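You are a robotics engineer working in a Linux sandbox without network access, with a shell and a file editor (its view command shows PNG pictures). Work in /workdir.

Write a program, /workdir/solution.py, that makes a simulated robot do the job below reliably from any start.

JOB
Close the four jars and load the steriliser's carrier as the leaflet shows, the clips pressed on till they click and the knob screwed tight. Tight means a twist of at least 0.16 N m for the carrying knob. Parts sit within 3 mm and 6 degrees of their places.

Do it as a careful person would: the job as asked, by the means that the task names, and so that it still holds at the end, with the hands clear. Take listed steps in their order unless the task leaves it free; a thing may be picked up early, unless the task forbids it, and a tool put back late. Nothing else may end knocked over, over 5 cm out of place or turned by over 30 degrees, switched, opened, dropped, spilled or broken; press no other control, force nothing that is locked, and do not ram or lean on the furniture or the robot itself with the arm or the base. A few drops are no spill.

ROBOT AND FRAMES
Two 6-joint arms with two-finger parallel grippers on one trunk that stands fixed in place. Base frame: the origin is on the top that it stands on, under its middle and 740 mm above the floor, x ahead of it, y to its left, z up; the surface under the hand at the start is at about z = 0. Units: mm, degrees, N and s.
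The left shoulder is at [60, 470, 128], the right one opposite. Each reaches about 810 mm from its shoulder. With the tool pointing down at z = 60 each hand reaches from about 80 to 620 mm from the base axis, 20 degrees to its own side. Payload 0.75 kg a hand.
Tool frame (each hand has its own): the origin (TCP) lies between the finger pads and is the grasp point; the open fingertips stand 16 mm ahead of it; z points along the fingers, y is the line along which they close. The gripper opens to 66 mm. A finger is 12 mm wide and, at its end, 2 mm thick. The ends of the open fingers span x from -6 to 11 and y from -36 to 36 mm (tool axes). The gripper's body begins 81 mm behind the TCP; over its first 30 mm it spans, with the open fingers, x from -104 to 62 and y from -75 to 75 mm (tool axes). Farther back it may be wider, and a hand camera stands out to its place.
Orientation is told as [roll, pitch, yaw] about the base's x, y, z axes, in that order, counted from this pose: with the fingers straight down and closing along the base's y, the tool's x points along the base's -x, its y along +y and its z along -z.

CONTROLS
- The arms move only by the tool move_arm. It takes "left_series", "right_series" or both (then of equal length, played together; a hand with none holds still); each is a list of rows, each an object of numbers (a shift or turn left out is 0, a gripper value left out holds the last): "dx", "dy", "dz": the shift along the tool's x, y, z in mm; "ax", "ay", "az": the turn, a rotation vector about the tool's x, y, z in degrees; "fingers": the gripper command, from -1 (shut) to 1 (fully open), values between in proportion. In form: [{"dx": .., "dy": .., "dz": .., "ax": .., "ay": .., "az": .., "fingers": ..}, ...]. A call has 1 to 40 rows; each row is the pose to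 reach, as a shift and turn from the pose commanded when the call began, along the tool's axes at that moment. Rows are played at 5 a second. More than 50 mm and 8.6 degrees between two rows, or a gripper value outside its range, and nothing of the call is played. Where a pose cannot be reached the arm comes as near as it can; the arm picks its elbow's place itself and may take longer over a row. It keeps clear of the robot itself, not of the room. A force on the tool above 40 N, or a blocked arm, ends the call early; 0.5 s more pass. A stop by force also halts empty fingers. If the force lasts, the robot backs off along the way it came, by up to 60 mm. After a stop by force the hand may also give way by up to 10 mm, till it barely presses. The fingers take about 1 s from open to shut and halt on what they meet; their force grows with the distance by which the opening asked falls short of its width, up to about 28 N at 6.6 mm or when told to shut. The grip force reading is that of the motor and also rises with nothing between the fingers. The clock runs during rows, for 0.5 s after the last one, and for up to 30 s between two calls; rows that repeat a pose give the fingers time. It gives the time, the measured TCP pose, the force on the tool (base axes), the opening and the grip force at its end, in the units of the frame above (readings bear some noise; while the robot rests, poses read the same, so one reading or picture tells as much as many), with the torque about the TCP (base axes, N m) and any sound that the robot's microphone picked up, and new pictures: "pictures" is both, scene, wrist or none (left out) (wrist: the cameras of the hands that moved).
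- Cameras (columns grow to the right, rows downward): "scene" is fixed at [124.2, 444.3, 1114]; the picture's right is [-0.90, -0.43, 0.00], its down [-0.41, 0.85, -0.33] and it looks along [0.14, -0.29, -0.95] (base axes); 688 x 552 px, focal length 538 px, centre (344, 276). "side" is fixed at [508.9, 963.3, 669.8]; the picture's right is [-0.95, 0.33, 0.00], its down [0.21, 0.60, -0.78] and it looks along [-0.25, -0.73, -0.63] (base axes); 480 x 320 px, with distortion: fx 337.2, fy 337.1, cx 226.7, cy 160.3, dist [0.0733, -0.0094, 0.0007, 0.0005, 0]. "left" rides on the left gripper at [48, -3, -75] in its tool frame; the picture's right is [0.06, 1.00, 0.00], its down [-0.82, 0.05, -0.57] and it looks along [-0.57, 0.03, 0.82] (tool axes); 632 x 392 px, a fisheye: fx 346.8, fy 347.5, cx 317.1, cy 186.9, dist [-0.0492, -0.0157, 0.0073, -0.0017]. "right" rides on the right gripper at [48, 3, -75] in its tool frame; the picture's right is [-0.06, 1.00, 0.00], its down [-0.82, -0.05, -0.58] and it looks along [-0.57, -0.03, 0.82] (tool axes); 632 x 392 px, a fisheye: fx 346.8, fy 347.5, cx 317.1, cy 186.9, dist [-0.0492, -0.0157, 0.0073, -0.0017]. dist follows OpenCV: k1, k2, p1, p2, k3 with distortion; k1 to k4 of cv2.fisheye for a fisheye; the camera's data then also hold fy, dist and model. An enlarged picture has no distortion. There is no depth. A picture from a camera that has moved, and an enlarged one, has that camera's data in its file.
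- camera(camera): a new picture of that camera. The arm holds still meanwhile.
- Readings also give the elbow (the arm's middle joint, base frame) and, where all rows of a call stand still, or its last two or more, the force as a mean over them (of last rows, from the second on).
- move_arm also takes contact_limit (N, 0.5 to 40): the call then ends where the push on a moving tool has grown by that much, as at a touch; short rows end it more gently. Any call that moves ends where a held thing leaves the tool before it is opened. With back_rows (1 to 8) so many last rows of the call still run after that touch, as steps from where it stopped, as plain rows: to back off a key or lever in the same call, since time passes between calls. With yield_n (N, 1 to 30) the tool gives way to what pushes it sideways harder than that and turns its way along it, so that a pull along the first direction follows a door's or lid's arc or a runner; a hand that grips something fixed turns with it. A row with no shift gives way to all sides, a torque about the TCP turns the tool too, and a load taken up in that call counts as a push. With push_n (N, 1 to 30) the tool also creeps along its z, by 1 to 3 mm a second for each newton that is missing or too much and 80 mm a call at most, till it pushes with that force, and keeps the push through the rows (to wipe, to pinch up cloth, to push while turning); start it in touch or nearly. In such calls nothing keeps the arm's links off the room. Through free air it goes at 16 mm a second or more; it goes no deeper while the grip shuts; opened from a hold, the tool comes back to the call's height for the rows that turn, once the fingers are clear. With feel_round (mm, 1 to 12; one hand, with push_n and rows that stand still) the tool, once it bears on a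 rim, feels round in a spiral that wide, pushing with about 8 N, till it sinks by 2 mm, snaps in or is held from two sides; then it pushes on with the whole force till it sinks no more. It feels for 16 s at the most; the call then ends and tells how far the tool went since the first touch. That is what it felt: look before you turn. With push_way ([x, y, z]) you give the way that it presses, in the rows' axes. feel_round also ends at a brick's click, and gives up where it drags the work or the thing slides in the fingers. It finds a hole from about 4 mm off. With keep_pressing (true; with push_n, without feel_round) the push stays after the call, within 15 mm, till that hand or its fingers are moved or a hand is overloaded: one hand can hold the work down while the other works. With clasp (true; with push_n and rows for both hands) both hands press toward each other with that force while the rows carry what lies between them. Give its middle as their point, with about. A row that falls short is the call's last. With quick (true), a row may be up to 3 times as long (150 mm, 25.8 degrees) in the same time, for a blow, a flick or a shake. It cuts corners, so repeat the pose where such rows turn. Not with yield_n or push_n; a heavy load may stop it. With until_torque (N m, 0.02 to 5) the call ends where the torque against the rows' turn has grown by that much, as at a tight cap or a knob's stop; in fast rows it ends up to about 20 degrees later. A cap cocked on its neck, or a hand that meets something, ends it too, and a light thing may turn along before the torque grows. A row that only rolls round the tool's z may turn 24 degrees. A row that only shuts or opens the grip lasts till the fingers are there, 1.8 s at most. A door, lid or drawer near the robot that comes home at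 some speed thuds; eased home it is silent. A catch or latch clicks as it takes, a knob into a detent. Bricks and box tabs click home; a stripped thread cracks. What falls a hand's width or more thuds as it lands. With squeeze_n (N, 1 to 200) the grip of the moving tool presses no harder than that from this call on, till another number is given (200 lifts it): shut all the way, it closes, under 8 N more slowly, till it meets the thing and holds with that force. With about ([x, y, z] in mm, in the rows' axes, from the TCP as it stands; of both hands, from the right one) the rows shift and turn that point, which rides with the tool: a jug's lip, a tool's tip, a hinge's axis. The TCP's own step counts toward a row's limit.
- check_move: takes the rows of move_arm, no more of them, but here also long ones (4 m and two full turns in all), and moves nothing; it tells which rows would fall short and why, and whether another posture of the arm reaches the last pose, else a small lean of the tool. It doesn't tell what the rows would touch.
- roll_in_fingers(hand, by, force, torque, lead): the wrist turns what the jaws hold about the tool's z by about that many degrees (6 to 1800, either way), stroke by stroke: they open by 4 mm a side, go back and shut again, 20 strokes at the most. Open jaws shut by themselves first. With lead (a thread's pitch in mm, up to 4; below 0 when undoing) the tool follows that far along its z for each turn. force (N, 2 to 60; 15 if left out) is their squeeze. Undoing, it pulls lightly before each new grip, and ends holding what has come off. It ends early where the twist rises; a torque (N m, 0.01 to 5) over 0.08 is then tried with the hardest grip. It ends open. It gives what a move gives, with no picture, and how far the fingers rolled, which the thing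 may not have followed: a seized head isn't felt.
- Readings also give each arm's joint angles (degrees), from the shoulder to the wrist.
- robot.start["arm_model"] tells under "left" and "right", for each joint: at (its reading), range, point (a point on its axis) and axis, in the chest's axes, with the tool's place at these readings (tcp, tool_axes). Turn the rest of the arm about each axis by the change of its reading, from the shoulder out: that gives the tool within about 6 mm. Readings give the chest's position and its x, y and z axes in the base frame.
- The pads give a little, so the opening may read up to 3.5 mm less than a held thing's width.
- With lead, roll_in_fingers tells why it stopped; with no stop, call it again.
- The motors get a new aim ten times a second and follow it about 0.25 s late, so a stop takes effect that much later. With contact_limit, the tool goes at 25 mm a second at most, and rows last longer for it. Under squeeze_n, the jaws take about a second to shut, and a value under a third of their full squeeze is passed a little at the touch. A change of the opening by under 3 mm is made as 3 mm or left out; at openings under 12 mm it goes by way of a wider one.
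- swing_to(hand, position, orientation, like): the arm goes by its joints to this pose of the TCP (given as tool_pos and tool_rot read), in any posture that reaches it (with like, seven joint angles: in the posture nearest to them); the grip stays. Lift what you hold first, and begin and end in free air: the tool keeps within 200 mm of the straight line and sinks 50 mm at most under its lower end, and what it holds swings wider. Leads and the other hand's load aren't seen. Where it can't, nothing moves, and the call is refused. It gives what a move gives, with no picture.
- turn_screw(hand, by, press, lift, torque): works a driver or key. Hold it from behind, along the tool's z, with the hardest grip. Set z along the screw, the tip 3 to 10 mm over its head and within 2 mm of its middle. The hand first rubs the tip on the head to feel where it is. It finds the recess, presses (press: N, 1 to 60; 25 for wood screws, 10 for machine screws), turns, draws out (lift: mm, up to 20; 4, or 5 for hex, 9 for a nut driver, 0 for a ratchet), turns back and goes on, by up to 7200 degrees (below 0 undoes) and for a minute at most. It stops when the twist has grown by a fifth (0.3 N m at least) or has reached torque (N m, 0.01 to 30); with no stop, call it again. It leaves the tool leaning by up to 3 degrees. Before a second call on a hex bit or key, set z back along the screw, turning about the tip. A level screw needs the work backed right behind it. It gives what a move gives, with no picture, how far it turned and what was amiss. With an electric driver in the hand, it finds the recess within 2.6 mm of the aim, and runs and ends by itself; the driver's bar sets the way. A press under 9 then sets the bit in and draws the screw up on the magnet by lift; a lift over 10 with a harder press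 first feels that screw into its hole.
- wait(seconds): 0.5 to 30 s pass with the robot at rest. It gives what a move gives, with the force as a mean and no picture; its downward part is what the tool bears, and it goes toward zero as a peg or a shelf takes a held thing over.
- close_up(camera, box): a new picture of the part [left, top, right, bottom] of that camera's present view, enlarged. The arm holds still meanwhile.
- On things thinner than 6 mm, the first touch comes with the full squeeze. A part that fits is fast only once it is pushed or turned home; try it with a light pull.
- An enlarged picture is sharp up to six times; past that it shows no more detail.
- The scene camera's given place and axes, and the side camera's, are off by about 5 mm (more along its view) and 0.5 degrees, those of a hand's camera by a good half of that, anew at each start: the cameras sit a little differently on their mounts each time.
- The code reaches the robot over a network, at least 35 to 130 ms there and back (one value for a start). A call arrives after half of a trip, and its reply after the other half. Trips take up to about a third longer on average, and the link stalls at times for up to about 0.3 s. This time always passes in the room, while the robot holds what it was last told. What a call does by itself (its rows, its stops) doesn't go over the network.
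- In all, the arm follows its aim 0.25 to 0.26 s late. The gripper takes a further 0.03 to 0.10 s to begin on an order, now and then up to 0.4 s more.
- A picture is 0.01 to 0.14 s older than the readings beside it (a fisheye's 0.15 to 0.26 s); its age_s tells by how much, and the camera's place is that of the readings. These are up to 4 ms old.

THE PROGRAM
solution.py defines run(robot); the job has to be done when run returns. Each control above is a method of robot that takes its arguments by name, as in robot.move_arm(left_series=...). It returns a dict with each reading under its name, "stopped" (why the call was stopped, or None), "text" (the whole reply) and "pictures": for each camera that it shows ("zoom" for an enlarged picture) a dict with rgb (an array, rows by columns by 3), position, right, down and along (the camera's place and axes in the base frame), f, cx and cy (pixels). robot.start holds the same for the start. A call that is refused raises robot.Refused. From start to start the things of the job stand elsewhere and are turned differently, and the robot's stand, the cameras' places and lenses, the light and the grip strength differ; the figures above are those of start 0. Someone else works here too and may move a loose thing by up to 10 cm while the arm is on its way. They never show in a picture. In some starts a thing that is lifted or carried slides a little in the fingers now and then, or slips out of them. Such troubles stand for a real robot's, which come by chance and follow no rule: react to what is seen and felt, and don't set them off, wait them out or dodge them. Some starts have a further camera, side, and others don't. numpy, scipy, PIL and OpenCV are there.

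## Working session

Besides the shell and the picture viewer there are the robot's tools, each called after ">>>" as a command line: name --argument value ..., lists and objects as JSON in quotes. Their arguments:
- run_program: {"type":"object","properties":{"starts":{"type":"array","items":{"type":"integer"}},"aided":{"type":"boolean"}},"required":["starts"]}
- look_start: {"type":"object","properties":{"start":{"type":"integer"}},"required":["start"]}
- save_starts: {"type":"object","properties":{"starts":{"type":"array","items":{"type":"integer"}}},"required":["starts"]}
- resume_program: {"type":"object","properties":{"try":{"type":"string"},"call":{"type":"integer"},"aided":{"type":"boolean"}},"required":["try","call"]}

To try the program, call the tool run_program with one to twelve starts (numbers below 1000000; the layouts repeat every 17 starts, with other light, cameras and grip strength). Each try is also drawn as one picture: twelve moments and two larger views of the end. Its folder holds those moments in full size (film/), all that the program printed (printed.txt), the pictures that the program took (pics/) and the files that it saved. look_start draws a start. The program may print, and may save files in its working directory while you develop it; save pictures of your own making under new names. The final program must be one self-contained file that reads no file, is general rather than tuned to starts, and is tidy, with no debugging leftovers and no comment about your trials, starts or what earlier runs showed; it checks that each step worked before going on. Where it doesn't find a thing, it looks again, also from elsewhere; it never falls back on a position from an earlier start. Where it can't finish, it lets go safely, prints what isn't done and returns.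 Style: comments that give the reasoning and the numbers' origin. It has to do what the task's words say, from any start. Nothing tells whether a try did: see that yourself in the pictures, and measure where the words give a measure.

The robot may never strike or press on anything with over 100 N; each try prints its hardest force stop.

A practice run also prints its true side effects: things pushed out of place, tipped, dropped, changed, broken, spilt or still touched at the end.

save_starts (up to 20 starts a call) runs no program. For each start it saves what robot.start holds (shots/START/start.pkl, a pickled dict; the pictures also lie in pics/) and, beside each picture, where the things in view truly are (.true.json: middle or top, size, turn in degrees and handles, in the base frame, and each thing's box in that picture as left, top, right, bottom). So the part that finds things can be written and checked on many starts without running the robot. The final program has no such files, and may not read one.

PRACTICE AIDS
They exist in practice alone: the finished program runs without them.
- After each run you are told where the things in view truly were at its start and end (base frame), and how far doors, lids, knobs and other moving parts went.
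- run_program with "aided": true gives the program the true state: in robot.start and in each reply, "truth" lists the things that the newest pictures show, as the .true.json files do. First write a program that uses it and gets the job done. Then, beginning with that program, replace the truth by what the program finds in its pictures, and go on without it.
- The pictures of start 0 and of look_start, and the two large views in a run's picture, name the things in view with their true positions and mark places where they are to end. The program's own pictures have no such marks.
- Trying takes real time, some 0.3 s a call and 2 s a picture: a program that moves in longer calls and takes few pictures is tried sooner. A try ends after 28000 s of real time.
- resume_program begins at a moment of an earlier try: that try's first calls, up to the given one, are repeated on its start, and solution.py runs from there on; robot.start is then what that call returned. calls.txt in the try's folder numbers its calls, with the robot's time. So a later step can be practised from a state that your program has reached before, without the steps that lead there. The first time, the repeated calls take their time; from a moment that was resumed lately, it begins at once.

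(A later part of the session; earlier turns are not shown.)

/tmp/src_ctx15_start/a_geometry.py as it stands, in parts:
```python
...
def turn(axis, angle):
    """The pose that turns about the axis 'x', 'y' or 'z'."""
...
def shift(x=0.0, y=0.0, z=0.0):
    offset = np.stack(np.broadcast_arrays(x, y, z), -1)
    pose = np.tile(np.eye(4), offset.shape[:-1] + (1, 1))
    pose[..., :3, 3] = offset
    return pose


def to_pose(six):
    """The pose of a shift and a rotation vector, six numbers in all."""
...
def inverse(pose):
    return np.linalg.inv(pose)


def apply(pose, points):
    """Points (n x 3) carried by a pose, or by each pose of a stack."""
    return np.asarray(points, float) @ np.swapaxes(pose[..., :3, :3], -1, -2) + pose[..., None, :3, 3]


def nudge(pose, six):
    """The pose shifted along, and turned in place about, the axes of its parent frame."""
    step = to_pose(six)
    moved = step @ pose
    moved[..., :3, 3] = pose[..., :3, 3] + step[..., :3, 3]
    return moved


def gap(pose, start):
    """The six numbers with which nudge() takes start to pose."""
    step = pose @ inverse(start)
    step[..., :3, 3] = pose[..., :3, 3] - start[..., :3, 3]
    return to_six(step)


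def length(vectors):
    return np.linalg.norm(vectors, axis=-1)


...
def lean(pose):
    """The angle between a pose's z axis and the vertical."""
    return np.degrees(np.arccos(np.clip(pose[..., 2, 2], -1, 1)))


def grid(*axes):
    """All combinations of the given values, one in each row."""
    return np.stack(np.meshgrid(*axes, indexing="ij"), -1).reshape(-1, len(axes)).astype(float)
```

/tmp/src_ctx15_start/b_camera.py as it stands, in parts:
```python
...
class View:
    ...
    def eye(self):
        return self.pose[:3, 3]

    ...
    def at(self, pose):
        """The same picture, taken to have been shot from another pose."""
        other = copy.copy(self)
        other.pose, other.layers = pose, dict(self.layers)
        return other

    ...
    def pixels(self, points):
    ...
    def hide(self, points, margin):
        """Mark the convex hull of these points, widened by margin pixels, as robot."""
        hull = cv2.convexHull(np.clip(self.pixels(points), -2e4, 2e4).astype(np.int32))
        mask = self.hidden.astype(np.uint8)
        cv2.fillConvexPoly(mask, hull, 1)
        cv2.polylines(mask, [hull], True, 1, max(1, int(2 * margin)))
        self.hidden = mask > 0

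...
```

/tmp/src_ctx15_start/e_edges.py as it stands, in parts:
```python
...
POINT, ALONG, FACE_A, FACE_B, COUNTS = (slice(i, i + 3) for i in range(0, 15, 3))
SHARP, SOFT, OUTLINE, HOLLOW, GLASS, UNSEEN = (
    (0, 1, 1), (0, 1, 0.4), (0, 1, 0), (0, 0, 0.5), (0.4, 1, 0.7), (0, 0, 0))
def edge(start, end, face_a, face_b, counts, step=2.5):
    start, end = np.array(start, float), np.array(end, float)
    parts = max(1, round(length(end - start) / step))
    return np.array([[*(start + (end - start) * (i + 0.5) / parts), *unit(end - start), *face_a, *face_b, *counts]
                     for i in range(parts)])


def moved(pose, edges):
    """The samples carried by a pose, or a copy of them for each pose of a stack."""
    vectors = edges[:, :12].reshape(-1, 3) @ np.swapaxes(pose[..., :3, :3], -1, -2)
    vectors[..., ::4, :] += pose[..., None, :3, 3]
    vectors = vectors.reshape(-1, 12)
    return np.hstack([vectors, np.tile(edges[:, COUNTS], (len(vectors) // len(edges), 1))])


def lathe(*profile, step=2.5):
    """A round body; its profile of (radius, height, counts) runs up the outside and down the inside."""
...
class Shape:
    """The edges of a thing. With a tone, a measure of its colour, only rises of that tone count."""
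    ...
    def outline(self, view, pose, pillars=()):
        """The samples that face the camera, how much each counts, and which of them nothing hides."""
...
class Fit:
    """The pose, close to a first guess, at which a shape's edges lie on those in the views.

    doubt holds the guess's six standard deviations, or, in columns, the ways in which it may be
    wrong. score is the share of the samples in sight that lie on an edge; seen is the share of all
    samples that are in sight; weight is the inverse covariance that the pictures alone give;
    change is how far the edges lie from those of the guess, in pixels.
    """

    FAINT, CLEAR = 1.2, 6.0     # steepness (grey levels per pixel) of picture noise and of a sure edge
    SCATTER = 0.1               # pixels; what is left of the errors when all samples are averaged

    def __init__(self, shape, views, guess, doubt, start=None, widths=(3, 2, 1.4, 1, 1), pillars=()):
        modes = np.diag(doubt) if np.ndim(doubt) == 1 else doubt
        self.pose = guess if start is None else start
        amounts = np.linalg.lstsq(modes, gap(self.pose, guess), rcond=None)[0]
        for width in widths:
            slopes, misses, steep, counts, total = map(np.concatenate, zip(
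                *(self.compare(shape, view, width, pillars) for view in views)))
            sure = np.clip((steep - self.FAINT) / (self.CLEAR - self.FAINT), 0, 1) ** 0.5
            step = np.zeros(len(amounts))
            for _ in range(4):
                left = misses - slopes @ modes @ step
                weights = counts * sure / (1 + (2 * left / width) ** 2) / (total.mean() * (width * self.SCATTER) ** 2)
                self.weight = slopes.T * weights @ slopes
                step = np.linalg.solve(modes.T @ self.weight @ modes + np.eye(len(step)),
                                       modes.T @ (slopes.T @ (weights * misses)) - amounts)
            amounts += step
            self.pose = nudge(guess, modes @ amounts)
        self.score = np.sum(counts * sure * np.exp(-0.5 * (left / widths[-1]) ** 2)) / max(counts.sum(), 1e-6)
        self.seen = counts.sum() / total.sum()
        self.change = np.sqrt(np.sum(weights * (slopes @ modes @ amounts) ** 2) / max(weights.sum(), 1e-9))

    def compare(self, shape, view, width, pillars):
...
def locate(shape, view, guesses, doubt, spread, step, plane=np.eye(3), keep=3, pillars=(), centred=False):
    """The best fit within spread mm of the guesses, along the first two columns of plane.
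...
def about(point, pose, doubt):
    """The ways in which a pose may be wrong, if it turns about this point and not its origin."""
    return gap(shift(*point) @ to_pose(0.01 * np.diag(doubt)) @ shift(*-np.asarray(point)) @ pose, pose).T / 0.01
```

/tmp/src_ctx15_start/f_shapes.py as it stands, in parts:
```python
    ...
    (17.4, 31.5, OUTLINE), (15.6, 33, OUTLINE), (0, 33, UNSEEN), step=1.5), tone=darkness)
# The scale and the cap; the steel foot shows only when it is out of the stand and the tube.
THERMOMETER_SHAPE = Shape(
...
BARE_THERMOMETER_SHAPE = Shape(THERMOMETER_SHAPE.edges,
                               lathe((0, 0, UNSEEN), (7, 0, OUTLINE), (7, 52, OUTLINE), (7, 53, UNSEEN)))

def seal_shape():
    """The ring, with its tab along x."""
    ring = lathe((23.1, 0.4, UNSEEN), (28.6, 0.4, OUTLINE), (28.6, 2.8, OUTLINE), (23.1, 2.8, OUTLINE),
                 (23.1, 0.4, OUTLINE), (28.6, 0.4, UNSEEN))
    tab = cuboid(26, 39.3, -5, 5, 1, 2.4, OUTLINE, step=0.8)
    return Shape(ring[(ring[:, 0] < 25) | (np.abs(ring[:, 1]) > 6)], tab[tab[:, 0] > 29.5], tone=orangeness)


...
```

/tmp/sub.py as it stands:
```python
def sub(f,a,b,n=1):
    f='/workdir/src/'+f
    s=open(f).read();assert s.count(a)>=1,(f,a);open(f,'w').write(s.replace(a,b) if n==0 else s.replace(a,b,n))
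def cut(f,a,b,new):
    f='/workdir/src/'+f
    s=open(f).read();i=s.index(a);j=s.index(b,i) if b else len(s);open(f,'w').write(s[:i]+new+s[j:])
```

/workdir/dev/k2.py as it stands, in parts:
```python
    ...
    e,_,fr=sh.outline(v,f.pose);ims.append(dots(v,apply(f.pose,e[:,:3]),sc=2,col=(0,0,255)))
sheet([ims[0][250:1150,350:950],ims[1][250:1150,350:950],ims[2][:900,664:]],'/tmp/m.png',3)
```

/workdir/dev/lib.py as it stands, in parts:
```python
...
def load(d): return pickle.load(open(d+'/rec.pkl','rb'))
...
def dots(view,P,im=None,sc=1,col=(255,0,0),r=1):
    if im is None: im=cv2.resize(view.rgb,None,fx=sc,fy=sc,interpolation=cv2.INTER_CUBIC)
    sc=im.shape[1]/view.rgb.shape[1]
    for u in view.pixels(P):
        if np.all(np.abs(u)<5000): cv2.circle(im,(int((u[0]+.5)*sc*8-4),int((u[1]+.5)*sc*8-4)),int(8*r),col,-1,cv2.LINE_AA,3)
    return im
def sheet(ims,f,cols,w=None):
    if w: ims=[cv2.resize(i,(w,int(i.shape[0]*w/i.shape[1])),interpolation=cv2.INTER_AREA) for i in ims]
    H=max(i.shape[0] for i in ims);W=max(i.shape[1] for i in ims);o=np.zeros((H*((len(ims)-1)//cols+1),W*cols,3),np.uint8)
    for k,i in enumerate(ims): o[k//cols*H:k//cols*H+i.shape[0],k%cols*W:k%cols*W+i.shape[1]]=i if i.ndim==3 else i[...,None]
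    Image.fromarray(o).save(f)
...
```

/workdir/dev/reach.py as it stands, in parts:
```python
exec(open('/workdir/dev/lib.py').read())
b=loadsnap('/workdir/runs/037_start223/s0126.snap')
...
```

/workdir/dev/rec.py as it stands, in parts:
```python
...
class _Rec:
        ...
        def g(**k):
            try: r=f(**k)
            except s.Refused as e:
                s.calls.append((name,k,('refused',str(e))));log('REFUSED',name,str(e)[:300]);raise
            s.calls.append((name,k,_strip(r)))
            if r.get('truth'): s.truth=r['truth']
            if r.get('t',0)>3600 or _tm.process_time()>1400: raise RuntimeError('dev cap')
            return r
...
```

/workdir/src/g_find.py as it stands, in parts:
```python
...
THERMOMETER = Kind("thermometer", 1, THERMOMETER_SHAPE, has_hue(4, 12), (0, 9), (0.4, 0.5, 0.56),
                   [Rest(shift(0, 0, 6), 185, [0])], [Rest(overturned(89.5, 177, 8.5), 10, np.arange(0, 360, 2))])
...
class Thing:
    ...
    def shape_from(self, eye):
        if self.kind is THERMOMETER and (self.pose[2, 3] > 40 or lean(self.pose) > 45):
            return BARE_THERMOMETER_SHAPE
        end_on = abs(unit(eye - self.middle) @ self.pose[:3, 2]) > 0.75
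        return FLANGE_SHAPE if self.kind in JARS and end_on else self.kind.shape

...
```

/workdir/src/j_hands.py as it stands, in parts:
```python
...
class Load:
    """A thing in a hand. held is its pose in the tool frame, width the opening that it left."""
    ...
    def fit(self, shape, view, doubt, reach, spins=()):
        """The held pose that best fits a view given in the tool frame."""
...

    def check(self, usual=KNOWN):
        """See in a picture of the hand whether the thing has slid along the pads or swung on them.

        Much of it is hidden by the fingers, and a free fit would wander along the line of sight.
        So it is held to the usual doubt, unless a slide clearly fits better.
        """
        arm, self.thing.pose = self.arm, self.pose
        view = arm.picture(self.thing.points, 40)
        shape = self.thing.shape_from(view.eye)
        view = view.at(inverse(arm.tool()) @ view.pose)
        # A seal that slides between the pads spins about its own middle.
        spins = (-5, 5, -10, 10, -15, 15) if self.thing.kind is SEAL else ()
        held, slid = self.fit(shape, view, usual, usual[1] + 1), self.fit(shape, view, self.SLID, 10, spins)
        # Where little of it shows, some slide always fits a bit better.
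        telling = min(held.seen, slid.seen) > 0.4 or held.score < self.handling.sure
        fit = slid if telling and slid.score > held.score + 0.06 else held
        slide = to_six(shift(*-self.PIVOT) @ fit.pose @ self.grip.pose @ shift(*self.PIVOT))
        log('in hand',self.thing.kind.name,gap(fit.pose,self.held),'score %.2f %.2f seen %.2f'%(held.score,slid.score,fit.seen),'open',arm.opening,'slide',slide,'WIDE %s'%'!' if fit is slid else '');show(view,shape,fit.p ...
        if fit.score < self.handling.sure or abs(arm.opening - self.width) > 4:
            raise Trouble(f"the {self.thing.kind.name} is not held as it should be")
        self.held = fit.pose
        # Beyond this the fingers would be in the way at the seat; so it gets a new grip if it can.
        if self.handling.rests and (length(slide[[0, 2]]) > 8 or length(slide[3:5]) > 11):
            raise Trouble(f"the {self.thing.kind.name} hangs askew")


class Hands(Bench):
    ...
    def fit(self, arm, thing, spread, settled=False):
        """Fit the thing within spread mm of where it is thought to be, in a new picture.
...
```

```bash
cd /workdir && cat > /tmp/t6.py <<'E'
exec(open('/workdir/dev/lib.py').read())
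D=pickle.load(open('/tmp/thermo.pkl','rb'))
def mk(capstep,stemstep,ringstep):
    stem=lathe((0, 55.8, UNSEEN), (7.25, 55.8, OUTLINE), (7.25, 160, OUTLINE), (7.25, 161, UNSEEN), step=stemstep)
    ring=lathe((0, 55.8, UNSEEN), (7.25, 55.8, OUTLINE), (7.25, 58, UNSEEN), step=ringstep)
    cap=lathe((0, 170.8, UNSEEN), (8.5, 170.8, OUTLINE), (8.5, 183.3, OUTLINE), (7.9, 184, OUTLINE), (0, 184, UNSEEN), step=capstep)
    return Shape(stem[np.abs(stem[:,5])>.5],ring,cap)
S=mk(1.2,5,1.2)
PIV=Load.PIVOT
REF=[]
# exhaustive reference: cap fixed, many local fits
CAP=Shape(moved(shift(0,0,-177),lathe((0, 170.8, UNSEEN), (8.5, 170.8, OUTLINE), (8.5, 183.3, OUTLINE), (7.9, 184, OUTLINE), (0, 184, UNSEEN), step=1.2)))
ims=[]
for run,call,d,held,pose,a,b,second in D:
    v=object.__new__(View);v.__dict__.update(d);v.layers={}
    top=held@shift(0,0,177)
    c=locate(CAP,v,[top],[6,2,6,3,8,3],14,1,np.eye(3)[:,[0,2,1]],keep=4,centred=True)
    p=c.pose[:3,3];start=shift(*(p-top[:3,3]))@held
    fs=[Fit(S,[v],g,about(p,g,[.5,.5,.5,1,1,1]),widths=(6,4,3,2,1.5,1,1)) for a_ in np.arange(-8,8.1,1) for g in [shift(*p)@turn('y',a_)@shift(*-p)@start]]
    f=max(fs,key=lambda f:f.score)
    loc=inverse(held)@f.pose
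    piv=apply(inverse(held),[PIV])[0];piv[:2]=0
    lat=apply(inverse(f.pose),[PIV])[0]
    print(run[9:],call,a,b,'%.2f'%f.score,'pivot in thermo frame',lat.round(1),'swing %.1f'%gap(f.pose,held)[4],'foot vs old',gap(f.pose,pose)[:3].round(1))
    REF.append(f.pose)
    if length(gap(f.pose,pose)[:3])>2.5:
        e,cn,fr=S.outline(v,f.pose);im=dots(v,apply(f.pose,e[fr,:3]),col=(0,255,255),r=1.5);cv2.putText(im,f'{run[9:]} {call}',(5,30),0,1,(255,255,0),2);ims.append(im)
pickle.dump(REF,open('/tmp/thermo_ref.pkl','wb'))
sheet(ims[:12],'/tmp/m.png',4,480)
E
time python3 /tmp/t6.py
```

```text
221 1144 0.85 0.71 0.92 pivot in thermo frame [ -0.8   0.1 148.7] swing 0.1 foot vs old [-0.1 -0.  -0.1]
221 1150 0.82 0.82 0.89 pivot in thermo frame [ -0.7   0.1 148.8] swing -0.0 foot vs old [-0.1 -0.   0. ]
225 1149 0.89 0.79 0.91 pivot in thermo frame [ -2.    0.1 148.1] swing 0.1 foot vs old [-0.1  0.   0. ]
225 1155 0.87 0.88 0.93 pivot in thermo frame [ -2.    0.2 148.1] swing -0.1 foot vs old [-0.4  0.1 -0.2]
227 1176 0.65 0.71 0.91 pivot in thermo frame [ -2.3   0.1 148.8] swing 0.1 foot vs old [ 1.3  0.3 -2.3]
227 1182 0.68 0.85 0.91 pivot in thermo frame [ -2.4   0.1 148.7] swing -0.0 foot vs old [-0.6  0.3 -0.5]
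229 1142 0.75 0.79 0.91 pivot in thermo frame [ -1.7  -0.  148.8] swing 0.3 foot vs old [-0.2  0.2 -0. ]
229 1151 0.83 0.83 0.87 pivot in thermo frame [ -1.8  -0.  148.6] swing -0.2 foot vs old [0.1 0.1 0.2]
230 1148 0.84 0.85 0.89 pivot in thermo frame [ -1.8   0.1 147.7] swing 0.2 foot vs old [ 0.1 -0.  -0. ]
230 1154 0.81 0.82 0.85 pivot in thermo frame [ -1.8   0.2 147.8] swing -0.0 foot vs old [ 0.  -0.1  0.1]
231 1131 0.83 0.82 0.89 pivot in thermo frame [ -1.8   0.2 149.2] swing 0.2 foot vs old [-0.3  0.1 -0.2]
231 1137 0.82 0.82 0.88 pivot in thermo frame [ -1.8   0.1 149.3] swing -0.2 foot vs old [-0.1 -0.1  0.1]
232 1356 0.97 0.60 0.98 pivot in thermo frame [  0.    0.1 173.6] swing 0.2 foot vs old [ 0.2  0.  -0.1]
234 1195 0.75 0.81 0.86 pivot in thermo frame [ -3.1  -0.1 160. ] swing 0.9 foot vs old [-2.   0.   2.3]
234 1201 0.78 0.83 0.83 pivot in thermo frame [ -2.6  -0.  161.2] swing -0.2 foot vs old [-2.8  0.1  2.4]
235 1102 0.95 0.96 0.96 pivot in thermo frame [  0.1   0.  175.5] swing 0.7 foot vs old [ 0.3 -0.  -0. ]
223 1053 0.85 0.82 0.89 pivot in thermo frame [ -1.7   0.1 148.2] swing 0.2 foot vs old [-0.4 -0.1 -0. ]
223 1070 0.70 0.85 0.90 pivot in thermo frame [ -1.5   0.1 153.3] swing 0.0 foot vs old [-0.1 -0.1  0.1]
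223 1125 0.66 0.73 0.89 pivot in thermo frame [ -1.6   0.  149.7] swing -0.1 foot vs old [ 2.9 -0.8 -4.1]
223 1131 0.71 0.72 0.87 pivot in thermo frame [ -1.7  -0.1 149.7] swing -0.1 foot vs old [ 2.9 -0.2 -4. ]
235 1111 0.83 0.88 0.84 pivot in thermo frame [  2.4  -0.  146.7] swing -2.2 foot vs old [-1.5 -0.   1.2]
236 1110 0.90 0.91 0.93 pivot in thermo frame [ -0.5   0.  149. ] swing -0.1 foot vs old [-0.1 -0.  -0. ]
237 1073 0.70 0.75 0.93 pivot in thermo frame [ -1.3   0.1 148.2] swing 0.1 foot vs old [-0.4  0.  -0.3]
237 1079 0.88 0.88 0.92 pivot in thermo frame [ -1.3   0.1 148.2] swing -0.1 foot vs old [-0.5  0.3 -0.5]
238 1225 0.87 0.75 0.89 pivot in thermo frame [ -1.4   0.1 148.2] swing -0.0 foot vs old [ 0.  -0.1  0. ]
238 1231 0.88 0.88 0.89 pivot in thermo frame [ -1.4   0.2 148.2] swing -0.0 foot vs old [-0.5  0.2 -0.3]
239 1078 0.66 0.54 0.90 pivot in thermo frame [ -0.8  -0.1 148.4] swing 0.4 foot vs old [-4.1 -1.7 -4. ]
239 1086 0.68 0.49 0.85 pivot in thermo frame [ -0.9  -0.  148.2] swing -1.8 foot vs old [-3.3 -1.2 -3.3]
241 1109 0.87 0.44 0.94 pivot in thermo frame [ -1.4   0.  147. ] swing 0.3 foot vs old [-0.1  0.   0. ]
241 1117 0.85 0.38 0.90 pivot in thermo frame [ -1.4   0.1 147. ] swing 0.0 foot vs old [-0.1  0.  -0. ]
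242 1211 0.91 0.37 0.94 pivot in thermo frame [ -3.4  -0.1 150.1] swing -0.0 foot vs old [-0.   0.  -0.1]
242 1217 0.91 0.91 0.95 pivot in thermo frame [ -3.4  -0.  150.1] swing -0.0 foot vs old [-0.1 -0.  -0. ]
243 1200 0.80 0.59 0.94 pivot in thermo frame [ -1.1   0.  143.9] swing -0.1 foot vs old [-0.5  0.3 -0.5]
243 1208 0.87 0.86 0.92 pivot in thermo frame [ -1.1   0.1 143.8] swing -0.2 foot vs old [-0.  0. -0.]
244 1093 0.89 0.89 0.92 pivot in thermo frame [ -2.4   0.1 149. ] swing 0.2 foot vs old [-0.1 -0.   0. ]
244 1099 0.88 0.89 0.91 pivot in thermo frame [ -2.5   0.1 149. ] swing -0.0 foot vs old [-0.1 -0.1  0. ]
244 1139 0.64 0.87 0.88 pivot in thermo frame [  0.1  -0.1 155.7] swing 0.8 foot vs old [-0.8  0.1  0.6]
244 1145 0.86 0.85 0.88 pivot in thermo frame [  0.1  -0.1 155.7] swing -0.2 foot vs old [-0.6  0.2  0.6]
245 1053 0.69 0.71 0.80 pivot in thermo frame [ -3.7  -0.1 159.7] swing 1.8 foot vs old [-7.2 -0.1  7.9]
245 1059 0.67 0.84 0.73 pivot in thermo frame [ -3.6  -0.1 159.8] swing 0.3 foot vs old [ 0.9  0.1 -1. ]
246 1179 0.88 0.88 0.94 pivot in thermo frame [ -2.3   0.  149.2] swing 0.1 foot vs old [-0.3  0.   0.1]
246 1188 0.87 0.86 0.90 pivot in thermo frame [ -2.3   0.  149.1] swing -0.0 foot vs old [-0.2 -0.   0.1]
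247 1147 0.83 0.82 0.91 pivot in thermo frame [ -1.6   0.1 149.2] swing 0.2 foot vs old [ 1.9 -1.   1.5]
247 1156 0.34 0.89 0.92 pivot in thermo frame [ -1.7   0.1 149.4] swing 4.5 foot vs old [-2.8  2.4 -2.1]
248 1024 0.88 0.88 0.89 pivot in thermo frame [ -1.3   0.  149. ] swing 0.1 foot vs old [-0.1 -0.  -0.1]
248 1030 0.88 0.87 0.88 pivot in thermo frame [ -1.3   0.  149.2] swing -0.1 foot vs old [-0.1 -0.   0.1]
249 1080 0.87 0.87 0.91 pivot in thermo frame [ -1.5   0.  146.7] swing 0.4 foot vs old [0. 0. 0.]
249 1088 0.83 0.83 0.86 pivot in thermo frame [ -1.5   0.  146.8] swing 0.0 foot vs old [-0.  -0.   0.1]
250 1099 0.87 0.87 0.93 pivot in thermo frame [ -1.6  -0.  146.5] swing 0.3 foot vs old [ 0. -0.  0.]
250 1107 0.86 0.87 0.90 pivot in thermo frame [ -1.6  -0.  146.5] swing 0.0 foot vs old [-0. -0. -0.]
251 1110 0.86 0.86 0.90 pivot in thermo frame [ -0.7   0.1 147.3] swing 0.1 foot vs old [ 0.1 -0.   0. ]
251 1116 0.83 0.83 0.89 pivot in thermo frame [ -0.7   0.1 147.3] swing 0.0 foot vs old [ 0. -0. -0.]
252 1123 0.89 0.89 0.92 pivot in thermo frame [ -1.2   0.  147.5] swing 0.2 foot vs old [-0.1  0.1 -0. ]
252 1129 0.92 0.92 0.90 pivot in thermo frame [ -1.2   0.  147.5] swing -0.0 foot vs old [-0.1  0.  -0. ]
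253 1216 0.88 0.43 0.94 pivot in thermo frame [ -2.6   0.  148.5] swing 0.2 foot vs old [-0.1 -0.  -0. ]
253 1224 0.87 0.46 0.92 pivot in thermo frame [ -2.6   0.  148.5] swing -0.0 foot vs old [-0.1 -0.1  0.1]
255 1104 0.62 0.88 0.95 pivot in thermo frame [ -1.5  -0.  149.4] swing 0.1 foot vs old [-20.9  -3.9 -24.8]
257 1097 0.83 0.83 0.88 pivot in thermo frame [ -1.    0.1 147. ] swing 0.1 foot vs old [-0.1 -0.1  0.1]
257 1103 0.85 0.84 0.85 pivot in thermo frame [ -1.1   0.1 147. ] swing -0.0 foot vs old [-0.1 -0.1  0. ]
260 1161 0.89 0.89 0.94 pivot in thermo frame [ -0.3   0.  147.6] swing 0.3 foot vs old [-0.  0. -0.]
260 1167 0.89 0.89 0.93 pivot in thermo frame [ -0.3   0.  147.6] swing -0.0 foot vs old [-0.  0.  0.]
real	0m16.329s
user	0m16.010s
sys	0m0.460s
```

View /tmp/m.png

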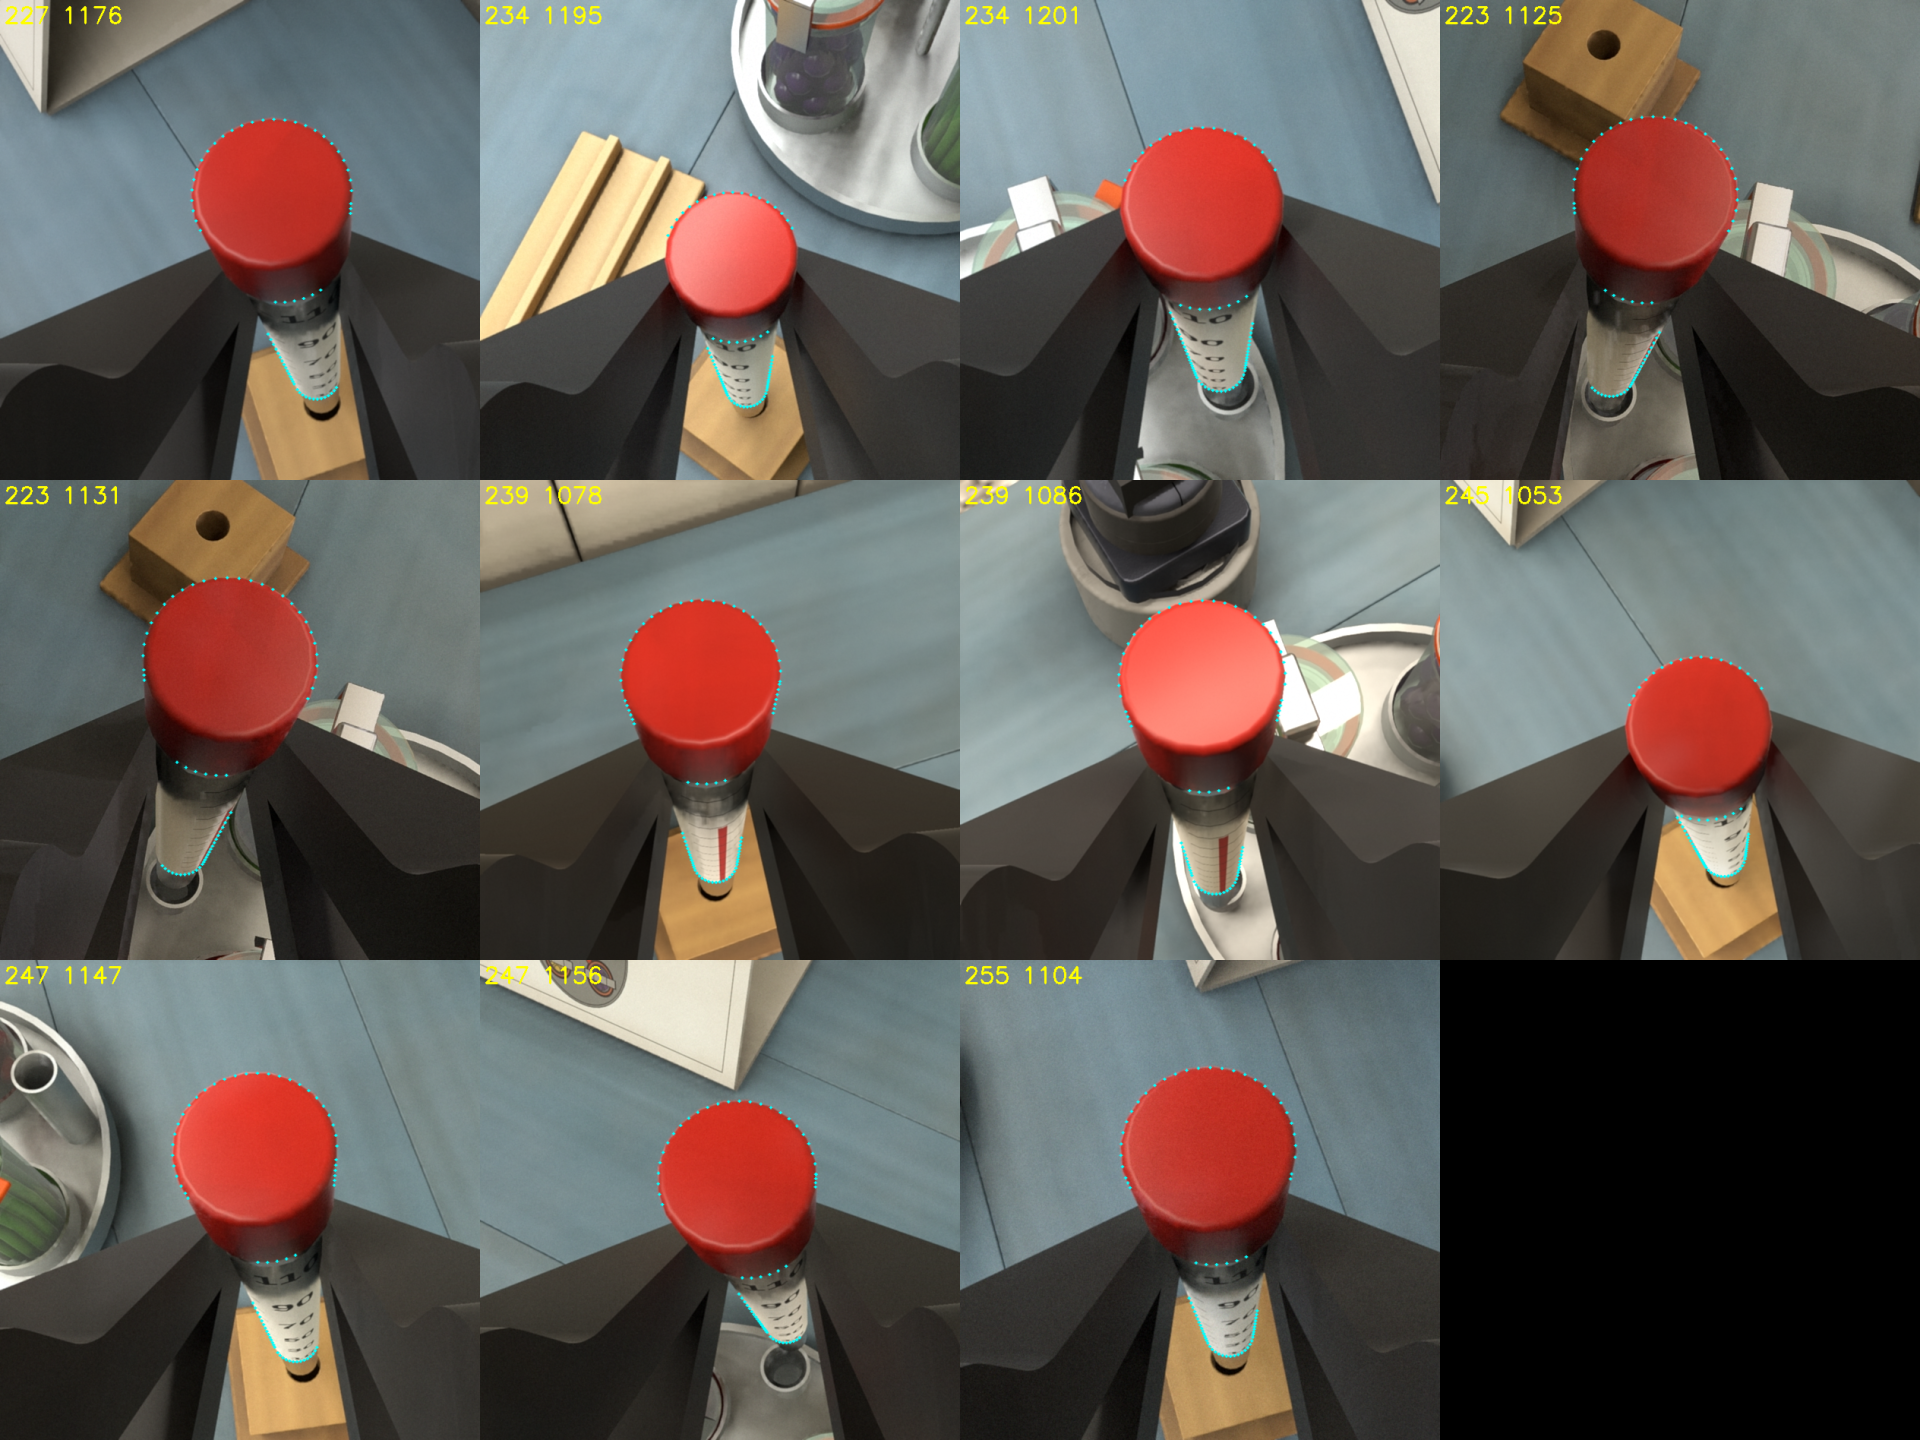

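```bash
cd /workdir && cat > /tmp/p3.py <<'E'
exec(open('/workdir/dev/sub.py').read())
cut('f_shapes.py','# The scale and the cap;','def seal_shape','''# The thermometer's steel foot mirrors what is round it, so only its scale and its cap count.
CAP_LEVEL = 177.0
CAP_SHAPE = Shape(lathe((0, -6.2, UNSEEN), (8.5, -6.2, OUTLINE), (8.5, 6.3, OUTLINE), (7.9, 7, OUTLINE), (0, 7, UNSEEN),
                        step=1.2))
THERMOMETER_SHAPE = Shape(moved(shift(0, 0, CAP_LEVEL), CAP_SHAPE.edges),
                          lathe((0, 55.8, UNSEEN), (7.25, 55.8, OUTLINE), (7.25, 58, UNSEEN), step=1.2),
                          lathe((7.25, 56, UNSEEN), (7.25, 160, OUTLINE), step=4))


''')
sub('g_find.py','''        if self.kind is THERMOMETER and (self.pose[2, 3] > 40 or lean(self.pose) > 45):
            return BARE_THERMOMETER_SHAPE
''','')
sub('j_hands.py','''    def check(self, usual=KNOWN):''','''    def fit_thermometer(self, view):
        """Seen end on, its ticks and digits pass for edges. So its cap is found first, then its swing about that."""
        top = self.held @ shift(0, 0, CAP_LEVEL)
        cap = locate(CAP_SHAPE, view, [top], [6, 2, 6, 3, 8, 3], 14, 1, np.eye(3)[:, [0, 2, 1]], keep=4, centred=True)
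        fits = {}
        for swing in range(-15, 16):
            guess = nudge(top, [*(cap.pose - top)[:3, 3], 0, swing, 0]) @ shift(0, 0, -CAP_LEVEL)
            fits[swing] = Fit(THERMOMETER_SHAPE, [view], guess, about(cap.pose[:3, 3], guess, [0.5] * 3 + [1] * 3),
                              widths=(6, 4, 3, 2, 1.5, 1, 1))
        return fits[max(fits, key=lambda swing: fits[swing].score - 0.005 * abs(swing))]

    def check(self, usual=KNOWN):''')
E
python3 /tmp/p3.py; cat > /tmp/t7.py <<'E'
exec(open('/workdir/dev/lib.py').read())
D=pickle.load(open('/tmp/thermo.pkl','rb'));REF=pickle.load(open('/tmp/thermo_ref.pkl','rb'))
rng=np.random.default_rng(1);PIV=Load.PIVOT;L=object.__new__(Load)
print(len(THERMOMETER_SHAPE.edges))
for (run,call,d,held,pose,a,b,second),ref in zip(D,REF):
    v=object.__new__(View);v.__dict__.update(d);v.layers={}
    L.held=held;f=L.fit_thermometer(v);res=[]
    for k in range(3):
        s=shift(*PIV)@to_pose([rng.uniform(-2,2),0,0,0,rng.uniform(-12,12)*(k>0),0])@shift(*-PIV)
        L.held=s@ref@shift(0,0,rng.uniform(-2,12)*(k!=1));g=L.fit_thermometer(v);res.append((float(length((g.pose-ref)[:3,3]).round(1)),round(float(g.score),2)))
    e=length((f.pose-ref)[:3,3])
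    if e>1 or max(res)[0]>1.2: print(run[9:],call,'%.2f %.1f'%(f.score,e),res)
E
time python3 /tmp/t7.py
```

```text
1465
231 1131 0.88 0.0 [(0.0, 0.88), (2.6, 0.74), (0.0, 0.88)]
234 1195 0.87 0.0 [(1.1, 0.91), (0.7, 0.88), (1.4, 0.91)]
234 1201 0.83 0.0 [(0.2, 0.83), (0.8, 0.77), (1.7, 0.78)]
235 1111 0.85 1.5 [(1.8, 0.85), (26.4, 0.72), (25.6, 0.72)]
245 1053 0.90 39.8 [(1.3, 0.88), (1.5, 0.89), (39.7, 0.88)]
245 1059 0.87 40.7 [(1.2, 0.85), (2.6, 0.81), (2.6, 0.81)]
247 1147 0.91 0.0 [(0.0, 0.91), (68.1, 0.72), (0.0, 0.91)]
248 1024 0.90 0.0 [(0.0, 0.9), (66.2, 0.79), (0.0, 0.9)]
real	1m31.471s
user	1m30.195s
sys	0m1.407s
```

```bash
cd /workdir && cat > /tmp/t8.py <<'E'
exec(open('/workdir/dev/lib.py').read())
D=pickle.load(open('/tmp/thermo.pkl','rb'));REF=pickle.load(open('/tmp/thermo_ref.pkl','rb'))
L=object.__new__(Load);ims=[]
for (run,call,d,held,pose,a,b,second),ref in zip(D,REF):
    if call not in (1053,1059,1111): continue
    v=object.__new__(View);v.__dict__.update(d);v.layers={}
    L.held=held;f=L.fit_thermometer(v)
    print(run,call,f.score,f.seen,gap(f.pose,held),apply(inverse(f.pose),[Load.PIVOT]))
    e,cn,fr=THERMOMETER_SHAPE.outline(v,f.pose);im=dots(v,apply(f.pose,e[fr,:3]),col=(0,255,255),r=1.5);cv2.putText(im,f'{run[9:]} {call}',(5,30),0,1,(255,255,0),2);ims.append(im)
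sheet(ims,'/tmp/m.png',4,420)
E
python3 /tmp/t8.py
```

```text
038_start223 1053 0.8925819933258481 0.5681818181818182 [ 0.15 -0.48  0.48  0.23  0.16  0.09] [[ -1.72   0.06 148.21]]
038_start235 1111 0.8487611277625473 0.43846153846153846 [-4.26 -0.44  4.13  0.17 -2.69 -0.12] [[  2.22   0.   146.58]]
039_start245 1053 0.9017987038130324 0.7653061224489796 [27.65 -3.54 34.44  1.01 14.46  0.63] [[  0.79   0.25 158.87]]
039_start245 1059 0.8694935013359932 0.77 [25.7   0.94 31.91 -0.25 13.37 -0.23] [[  0.93  -0.26 158.93]]
```

View /tmp/m.png

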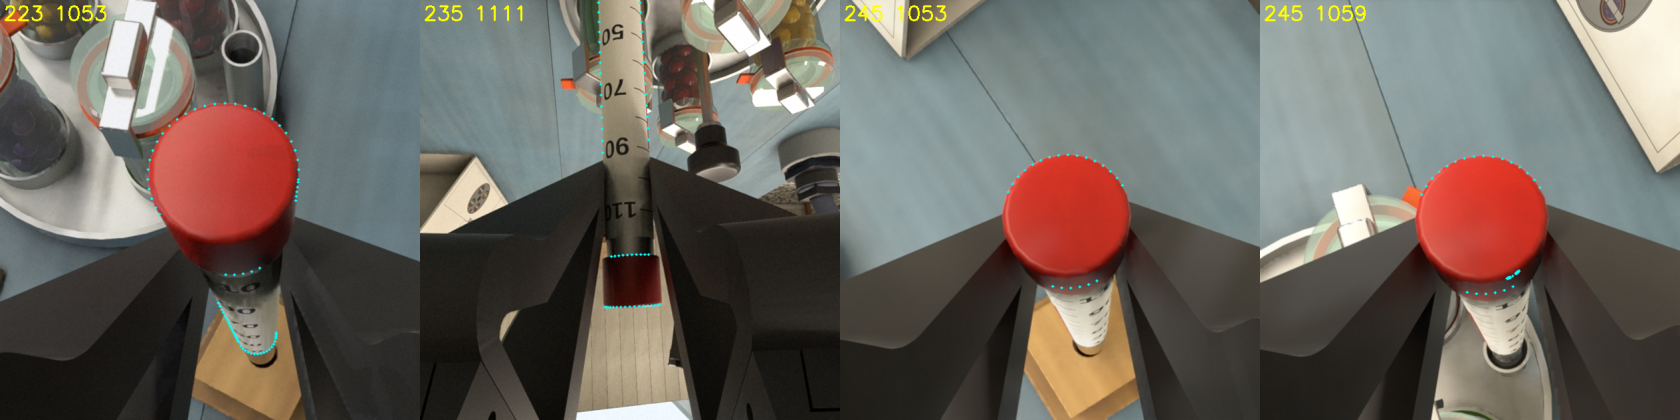

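```bash
cd /workdir && cat > /tmp/p4.py <<'E'
exec(open('/workdir/dev/sub.py').read())
sub('e_edges.py','''        self.seen = counts.sum() / total.sum()
        self.change = np.sqrt(np.sum(weights * (slopes @ modes @ amounts) ** 2) / max(weights.sum(), 1e-9))
''','''        self.count, self.seen = counts.sum(), counts.sum() / total.sum()
''')
sub('e_edges.py','''score is the share of the samples in sight that lie on an edge; seen is the share of all
    samples that are in sight; weight is the inverse covariance that the pictures alone give;
    change is how far the edges lie from those of the guess, in pixels.''','''count is the number of samples in sight, seen their share of all, and score the share of
    them that lie on an edge. weight is the inverse covariance that the pictures alone give.''')
cut('j_hands.py','        fits = {}\n        for swing in range','    def check(self','''        guesses = nudge(top, grid(*(cap.pose - top)[:3, 3], 0, np.arange(-15, 16), 0)) @ shift(0, 0, -CAP_LEVEL)
        fits = [Fit(THERMOMETER_SHAPE, [view], guess, about(cap.pose[:3, 3], guess, [0.5, 0.5, 0.5, 1, 1, 1]),
                    widths=(6, 4, 3, 2, 1.5, 1, 1)) for guess in guesses]
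        # Hits less misses; by their share alone, a pose that hides the scale behind the cap would win.
        return max(fits, key=lambda fit: (2 * fit.score - 1) * fit.count)

''')
E
grep -n "\.change" src/*.py; python3 /tmp/p4.py; time python3 /tmp/t7.py
```

```text
src/e_edges.py:152:        self.change = np.sqrt(np.sum(weights * (slopes @ modes @ amounts) ** 2) / max(weights.sum(), 1e-9))
1465
231 1131 0.88 0.0 [(0.0, 0.88), (2.6, 0.74), (0.0, 0.88)]
234 1195 0.88 0.0 [(1.2, 0.91), (0.7, 0.88), (1.4, 0.91)]
234 1201 0.83 0.0 [(0.2, 0.83), (0.8, 0.77), (1.7, 0.78)]
235 1111 0.85 1.5 [(1.8, 0.85), (26.4, 0.72), (26.1, 0.72)]
245 1053 0.90 39.8 [(39.7, 0.88), (1.5, 0.89), (39.7, 0.88)]
245 1059 0.87 40.7 [(39.7, 0.89), (2.5, 0.81), (2.6, 0.81)]
247 1147 0.91 0.0 [(0.0, 0.91), (3.1, 0.67), (0.0, 0.91)]
248 1024 0.90 0.0 [(0.0, 0.9), (66.2, 0.79), (0.0, 0.9)]
real	1m45.890s
user	1m42.755s
sys	0m1.646s
```

```bash
cd /workdir && cat > /tmp/t8.py <<'E'
exec(open('/workdir/dev/lib.py').read())
D=pickle.load(open('/tmp/thermo.pkl','rb'));REF=pickle.load(open('/tmp/thermo_ref.pkl','rb'))
for (run,call,d,held,pose,a,b,second),ref in zip(D,REF):
    if '245' not in run: continue
    view=object.__new__(View);view.__dict__.update(d);view.layers={}
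    top = held @ shift(0, 0, CAP_LEVEL)
    cap = locate(CAP_SHAPE, view, [top], [6, 2, 6, 3, 8, 3], 14, 1, np.eye(3)[:, [0, 2, 1]], keep=4, centred=True)
    guesses = nudge(top, grid(*(cap.pose - top)[:3, 3], 0, np.arange(-15, 16), 0)) @ shift(0, 0, -CAP_LEVEL)
    for guess in guesses[10:]:
        f=Fit(THERMOMETER_SHAPE, [view], guess, about(cap.pose[:3, 3], guess, [0.5, 0.5, 0.5, 1, 1, 1]),widths=(6, 4, 3, 2, 1.5, 1, 1))
        print('%.1f: %.2f %d'%(gap(f.pose,held)[4],f.score,f.count),end=' | ')
    print()
E
python3 /tmp/t8.py
```

```text
-4.8: 0.24 81 | -4.0: 0.25 80 | -1.7: 0.40 72 | -0.6: 0.65 67 | 0.1: 0.44 77 | 0.5: 0.40 77 | 1.8: 0.79 78 | 1.8: 0.79 78 | 2.0: 0.76 77 | 2.7: 0.73 77 | 4.5: 0.65 69 | 5.5: 0.60 72 | 6.8: 0.57 76 | 7.3: 0.54 73 | 7.8: 0.47 73 | 9.5: 0.39 72 | 10.4: 0.47 60 | 11.3: 0.49 68 | 13.0: 0.51 73 | 14.5: 0.90 75 | 14.9: 0.77 22 | 
-3.4: 0.55 79 | -2.8: 0.55 77 | -2.7: 0.54 77 | -2.1: 0.61 76 | -0.5: 0.57 78 | 0.4: 0.71 76 | 0.4: 0.72 76 | 1.3: 0.72 77 | 1.7: 0.71 78 | 3.9: 0.56 72 | 4.3: 0.53 72 | 5.9: 0.56 70 | 6.0: 0.48 67 | 8.4: 0.58 69 | 8.4: 0.58 69 | 9.3: 0.47 60 | 11.1: 0.40 71 | 11.7: 0.42 71 | 13.4: 0.87 77 | 13.9: 0.79 22 | 14.8: 0.80 22 | 
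```

```bash
cd /workdir && cat > /tmp/p5.py <<'E'
exec(open('/workdir/dev/sub.py').read())
cut('j_hands.py','        guesses = nudge(top, grid(','    def check(self','''        beside_cap = view.at(view.pose)
        beside_cap.hide(apply(cap.pose, CAP_SHAPE.edges[:, POINT]), 4)

        def fit(view, guess, play):
            modes = about(cap.pose[:3, 3], guess, [play, play, play, 1, 1, 1])
            return Fit(THERMOMETER_SHAPE, [view], guess, modes, widths=(6, 4, 3, 2, 1.5, 1, 1))

        swung = nudge(top, grid(*(cap.pose - top)[:3, 3], 0, np.arange(-15, 16), 0)) @ shift(0, 0, -CAP_LEVEL)
        # Hits count against misses, so that the scale is taken to be hidden only where it is not found.
        best = max((fit(beside_cap, guess, 0.1) for guess in swung), key=lambda fit: (fit.score - 0.4) * fit.count)
        return fit(view, best.pose, 0.5)

''')
E
python3 /tmp/p5.py; time python3 /tmp/t7.py
```

```text
1465
231 1131 0.88 0.0 [(0.0, 0.88), (2.6, 0.74), (0.0, 0.89)]
234 1195 0.87 0.0 [(1.1, 0.91), (0.7, 0.88), (1.4, 0.91)]
234 1201 0.83 0.1 [(0.2, 0.83), (0.8, 0.77), (1.7, 0.78)]
223 1131 0.87 0.0 [(0.0, 0.86), (0.0, 0.86), (1.3, 0.79)]
235 1111 0.84 2.6 [(2.7, 0.84), (3.8, 0.74), (3.7, 0.74)]
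245 1053 0.79 0.2 [(1.3, 0.88), (1.5, 0.89), (0.4, 0.79)]
245 1059 0.72 0.2 [(1.2, 0.85), (2.6, 0.8), (2.6, 0.81)]
247 1147 0.91 0.0 [(0.0, 0.91), (3.1, 0.69), (0.0, 0.91)]
248 1024 0.90 0.0 [(0.0, 0.9), (2.3, 0.71), (0.0, 0.9)]
real	1m42.789s
user	1m40.614s
sys	0m1.399s
```

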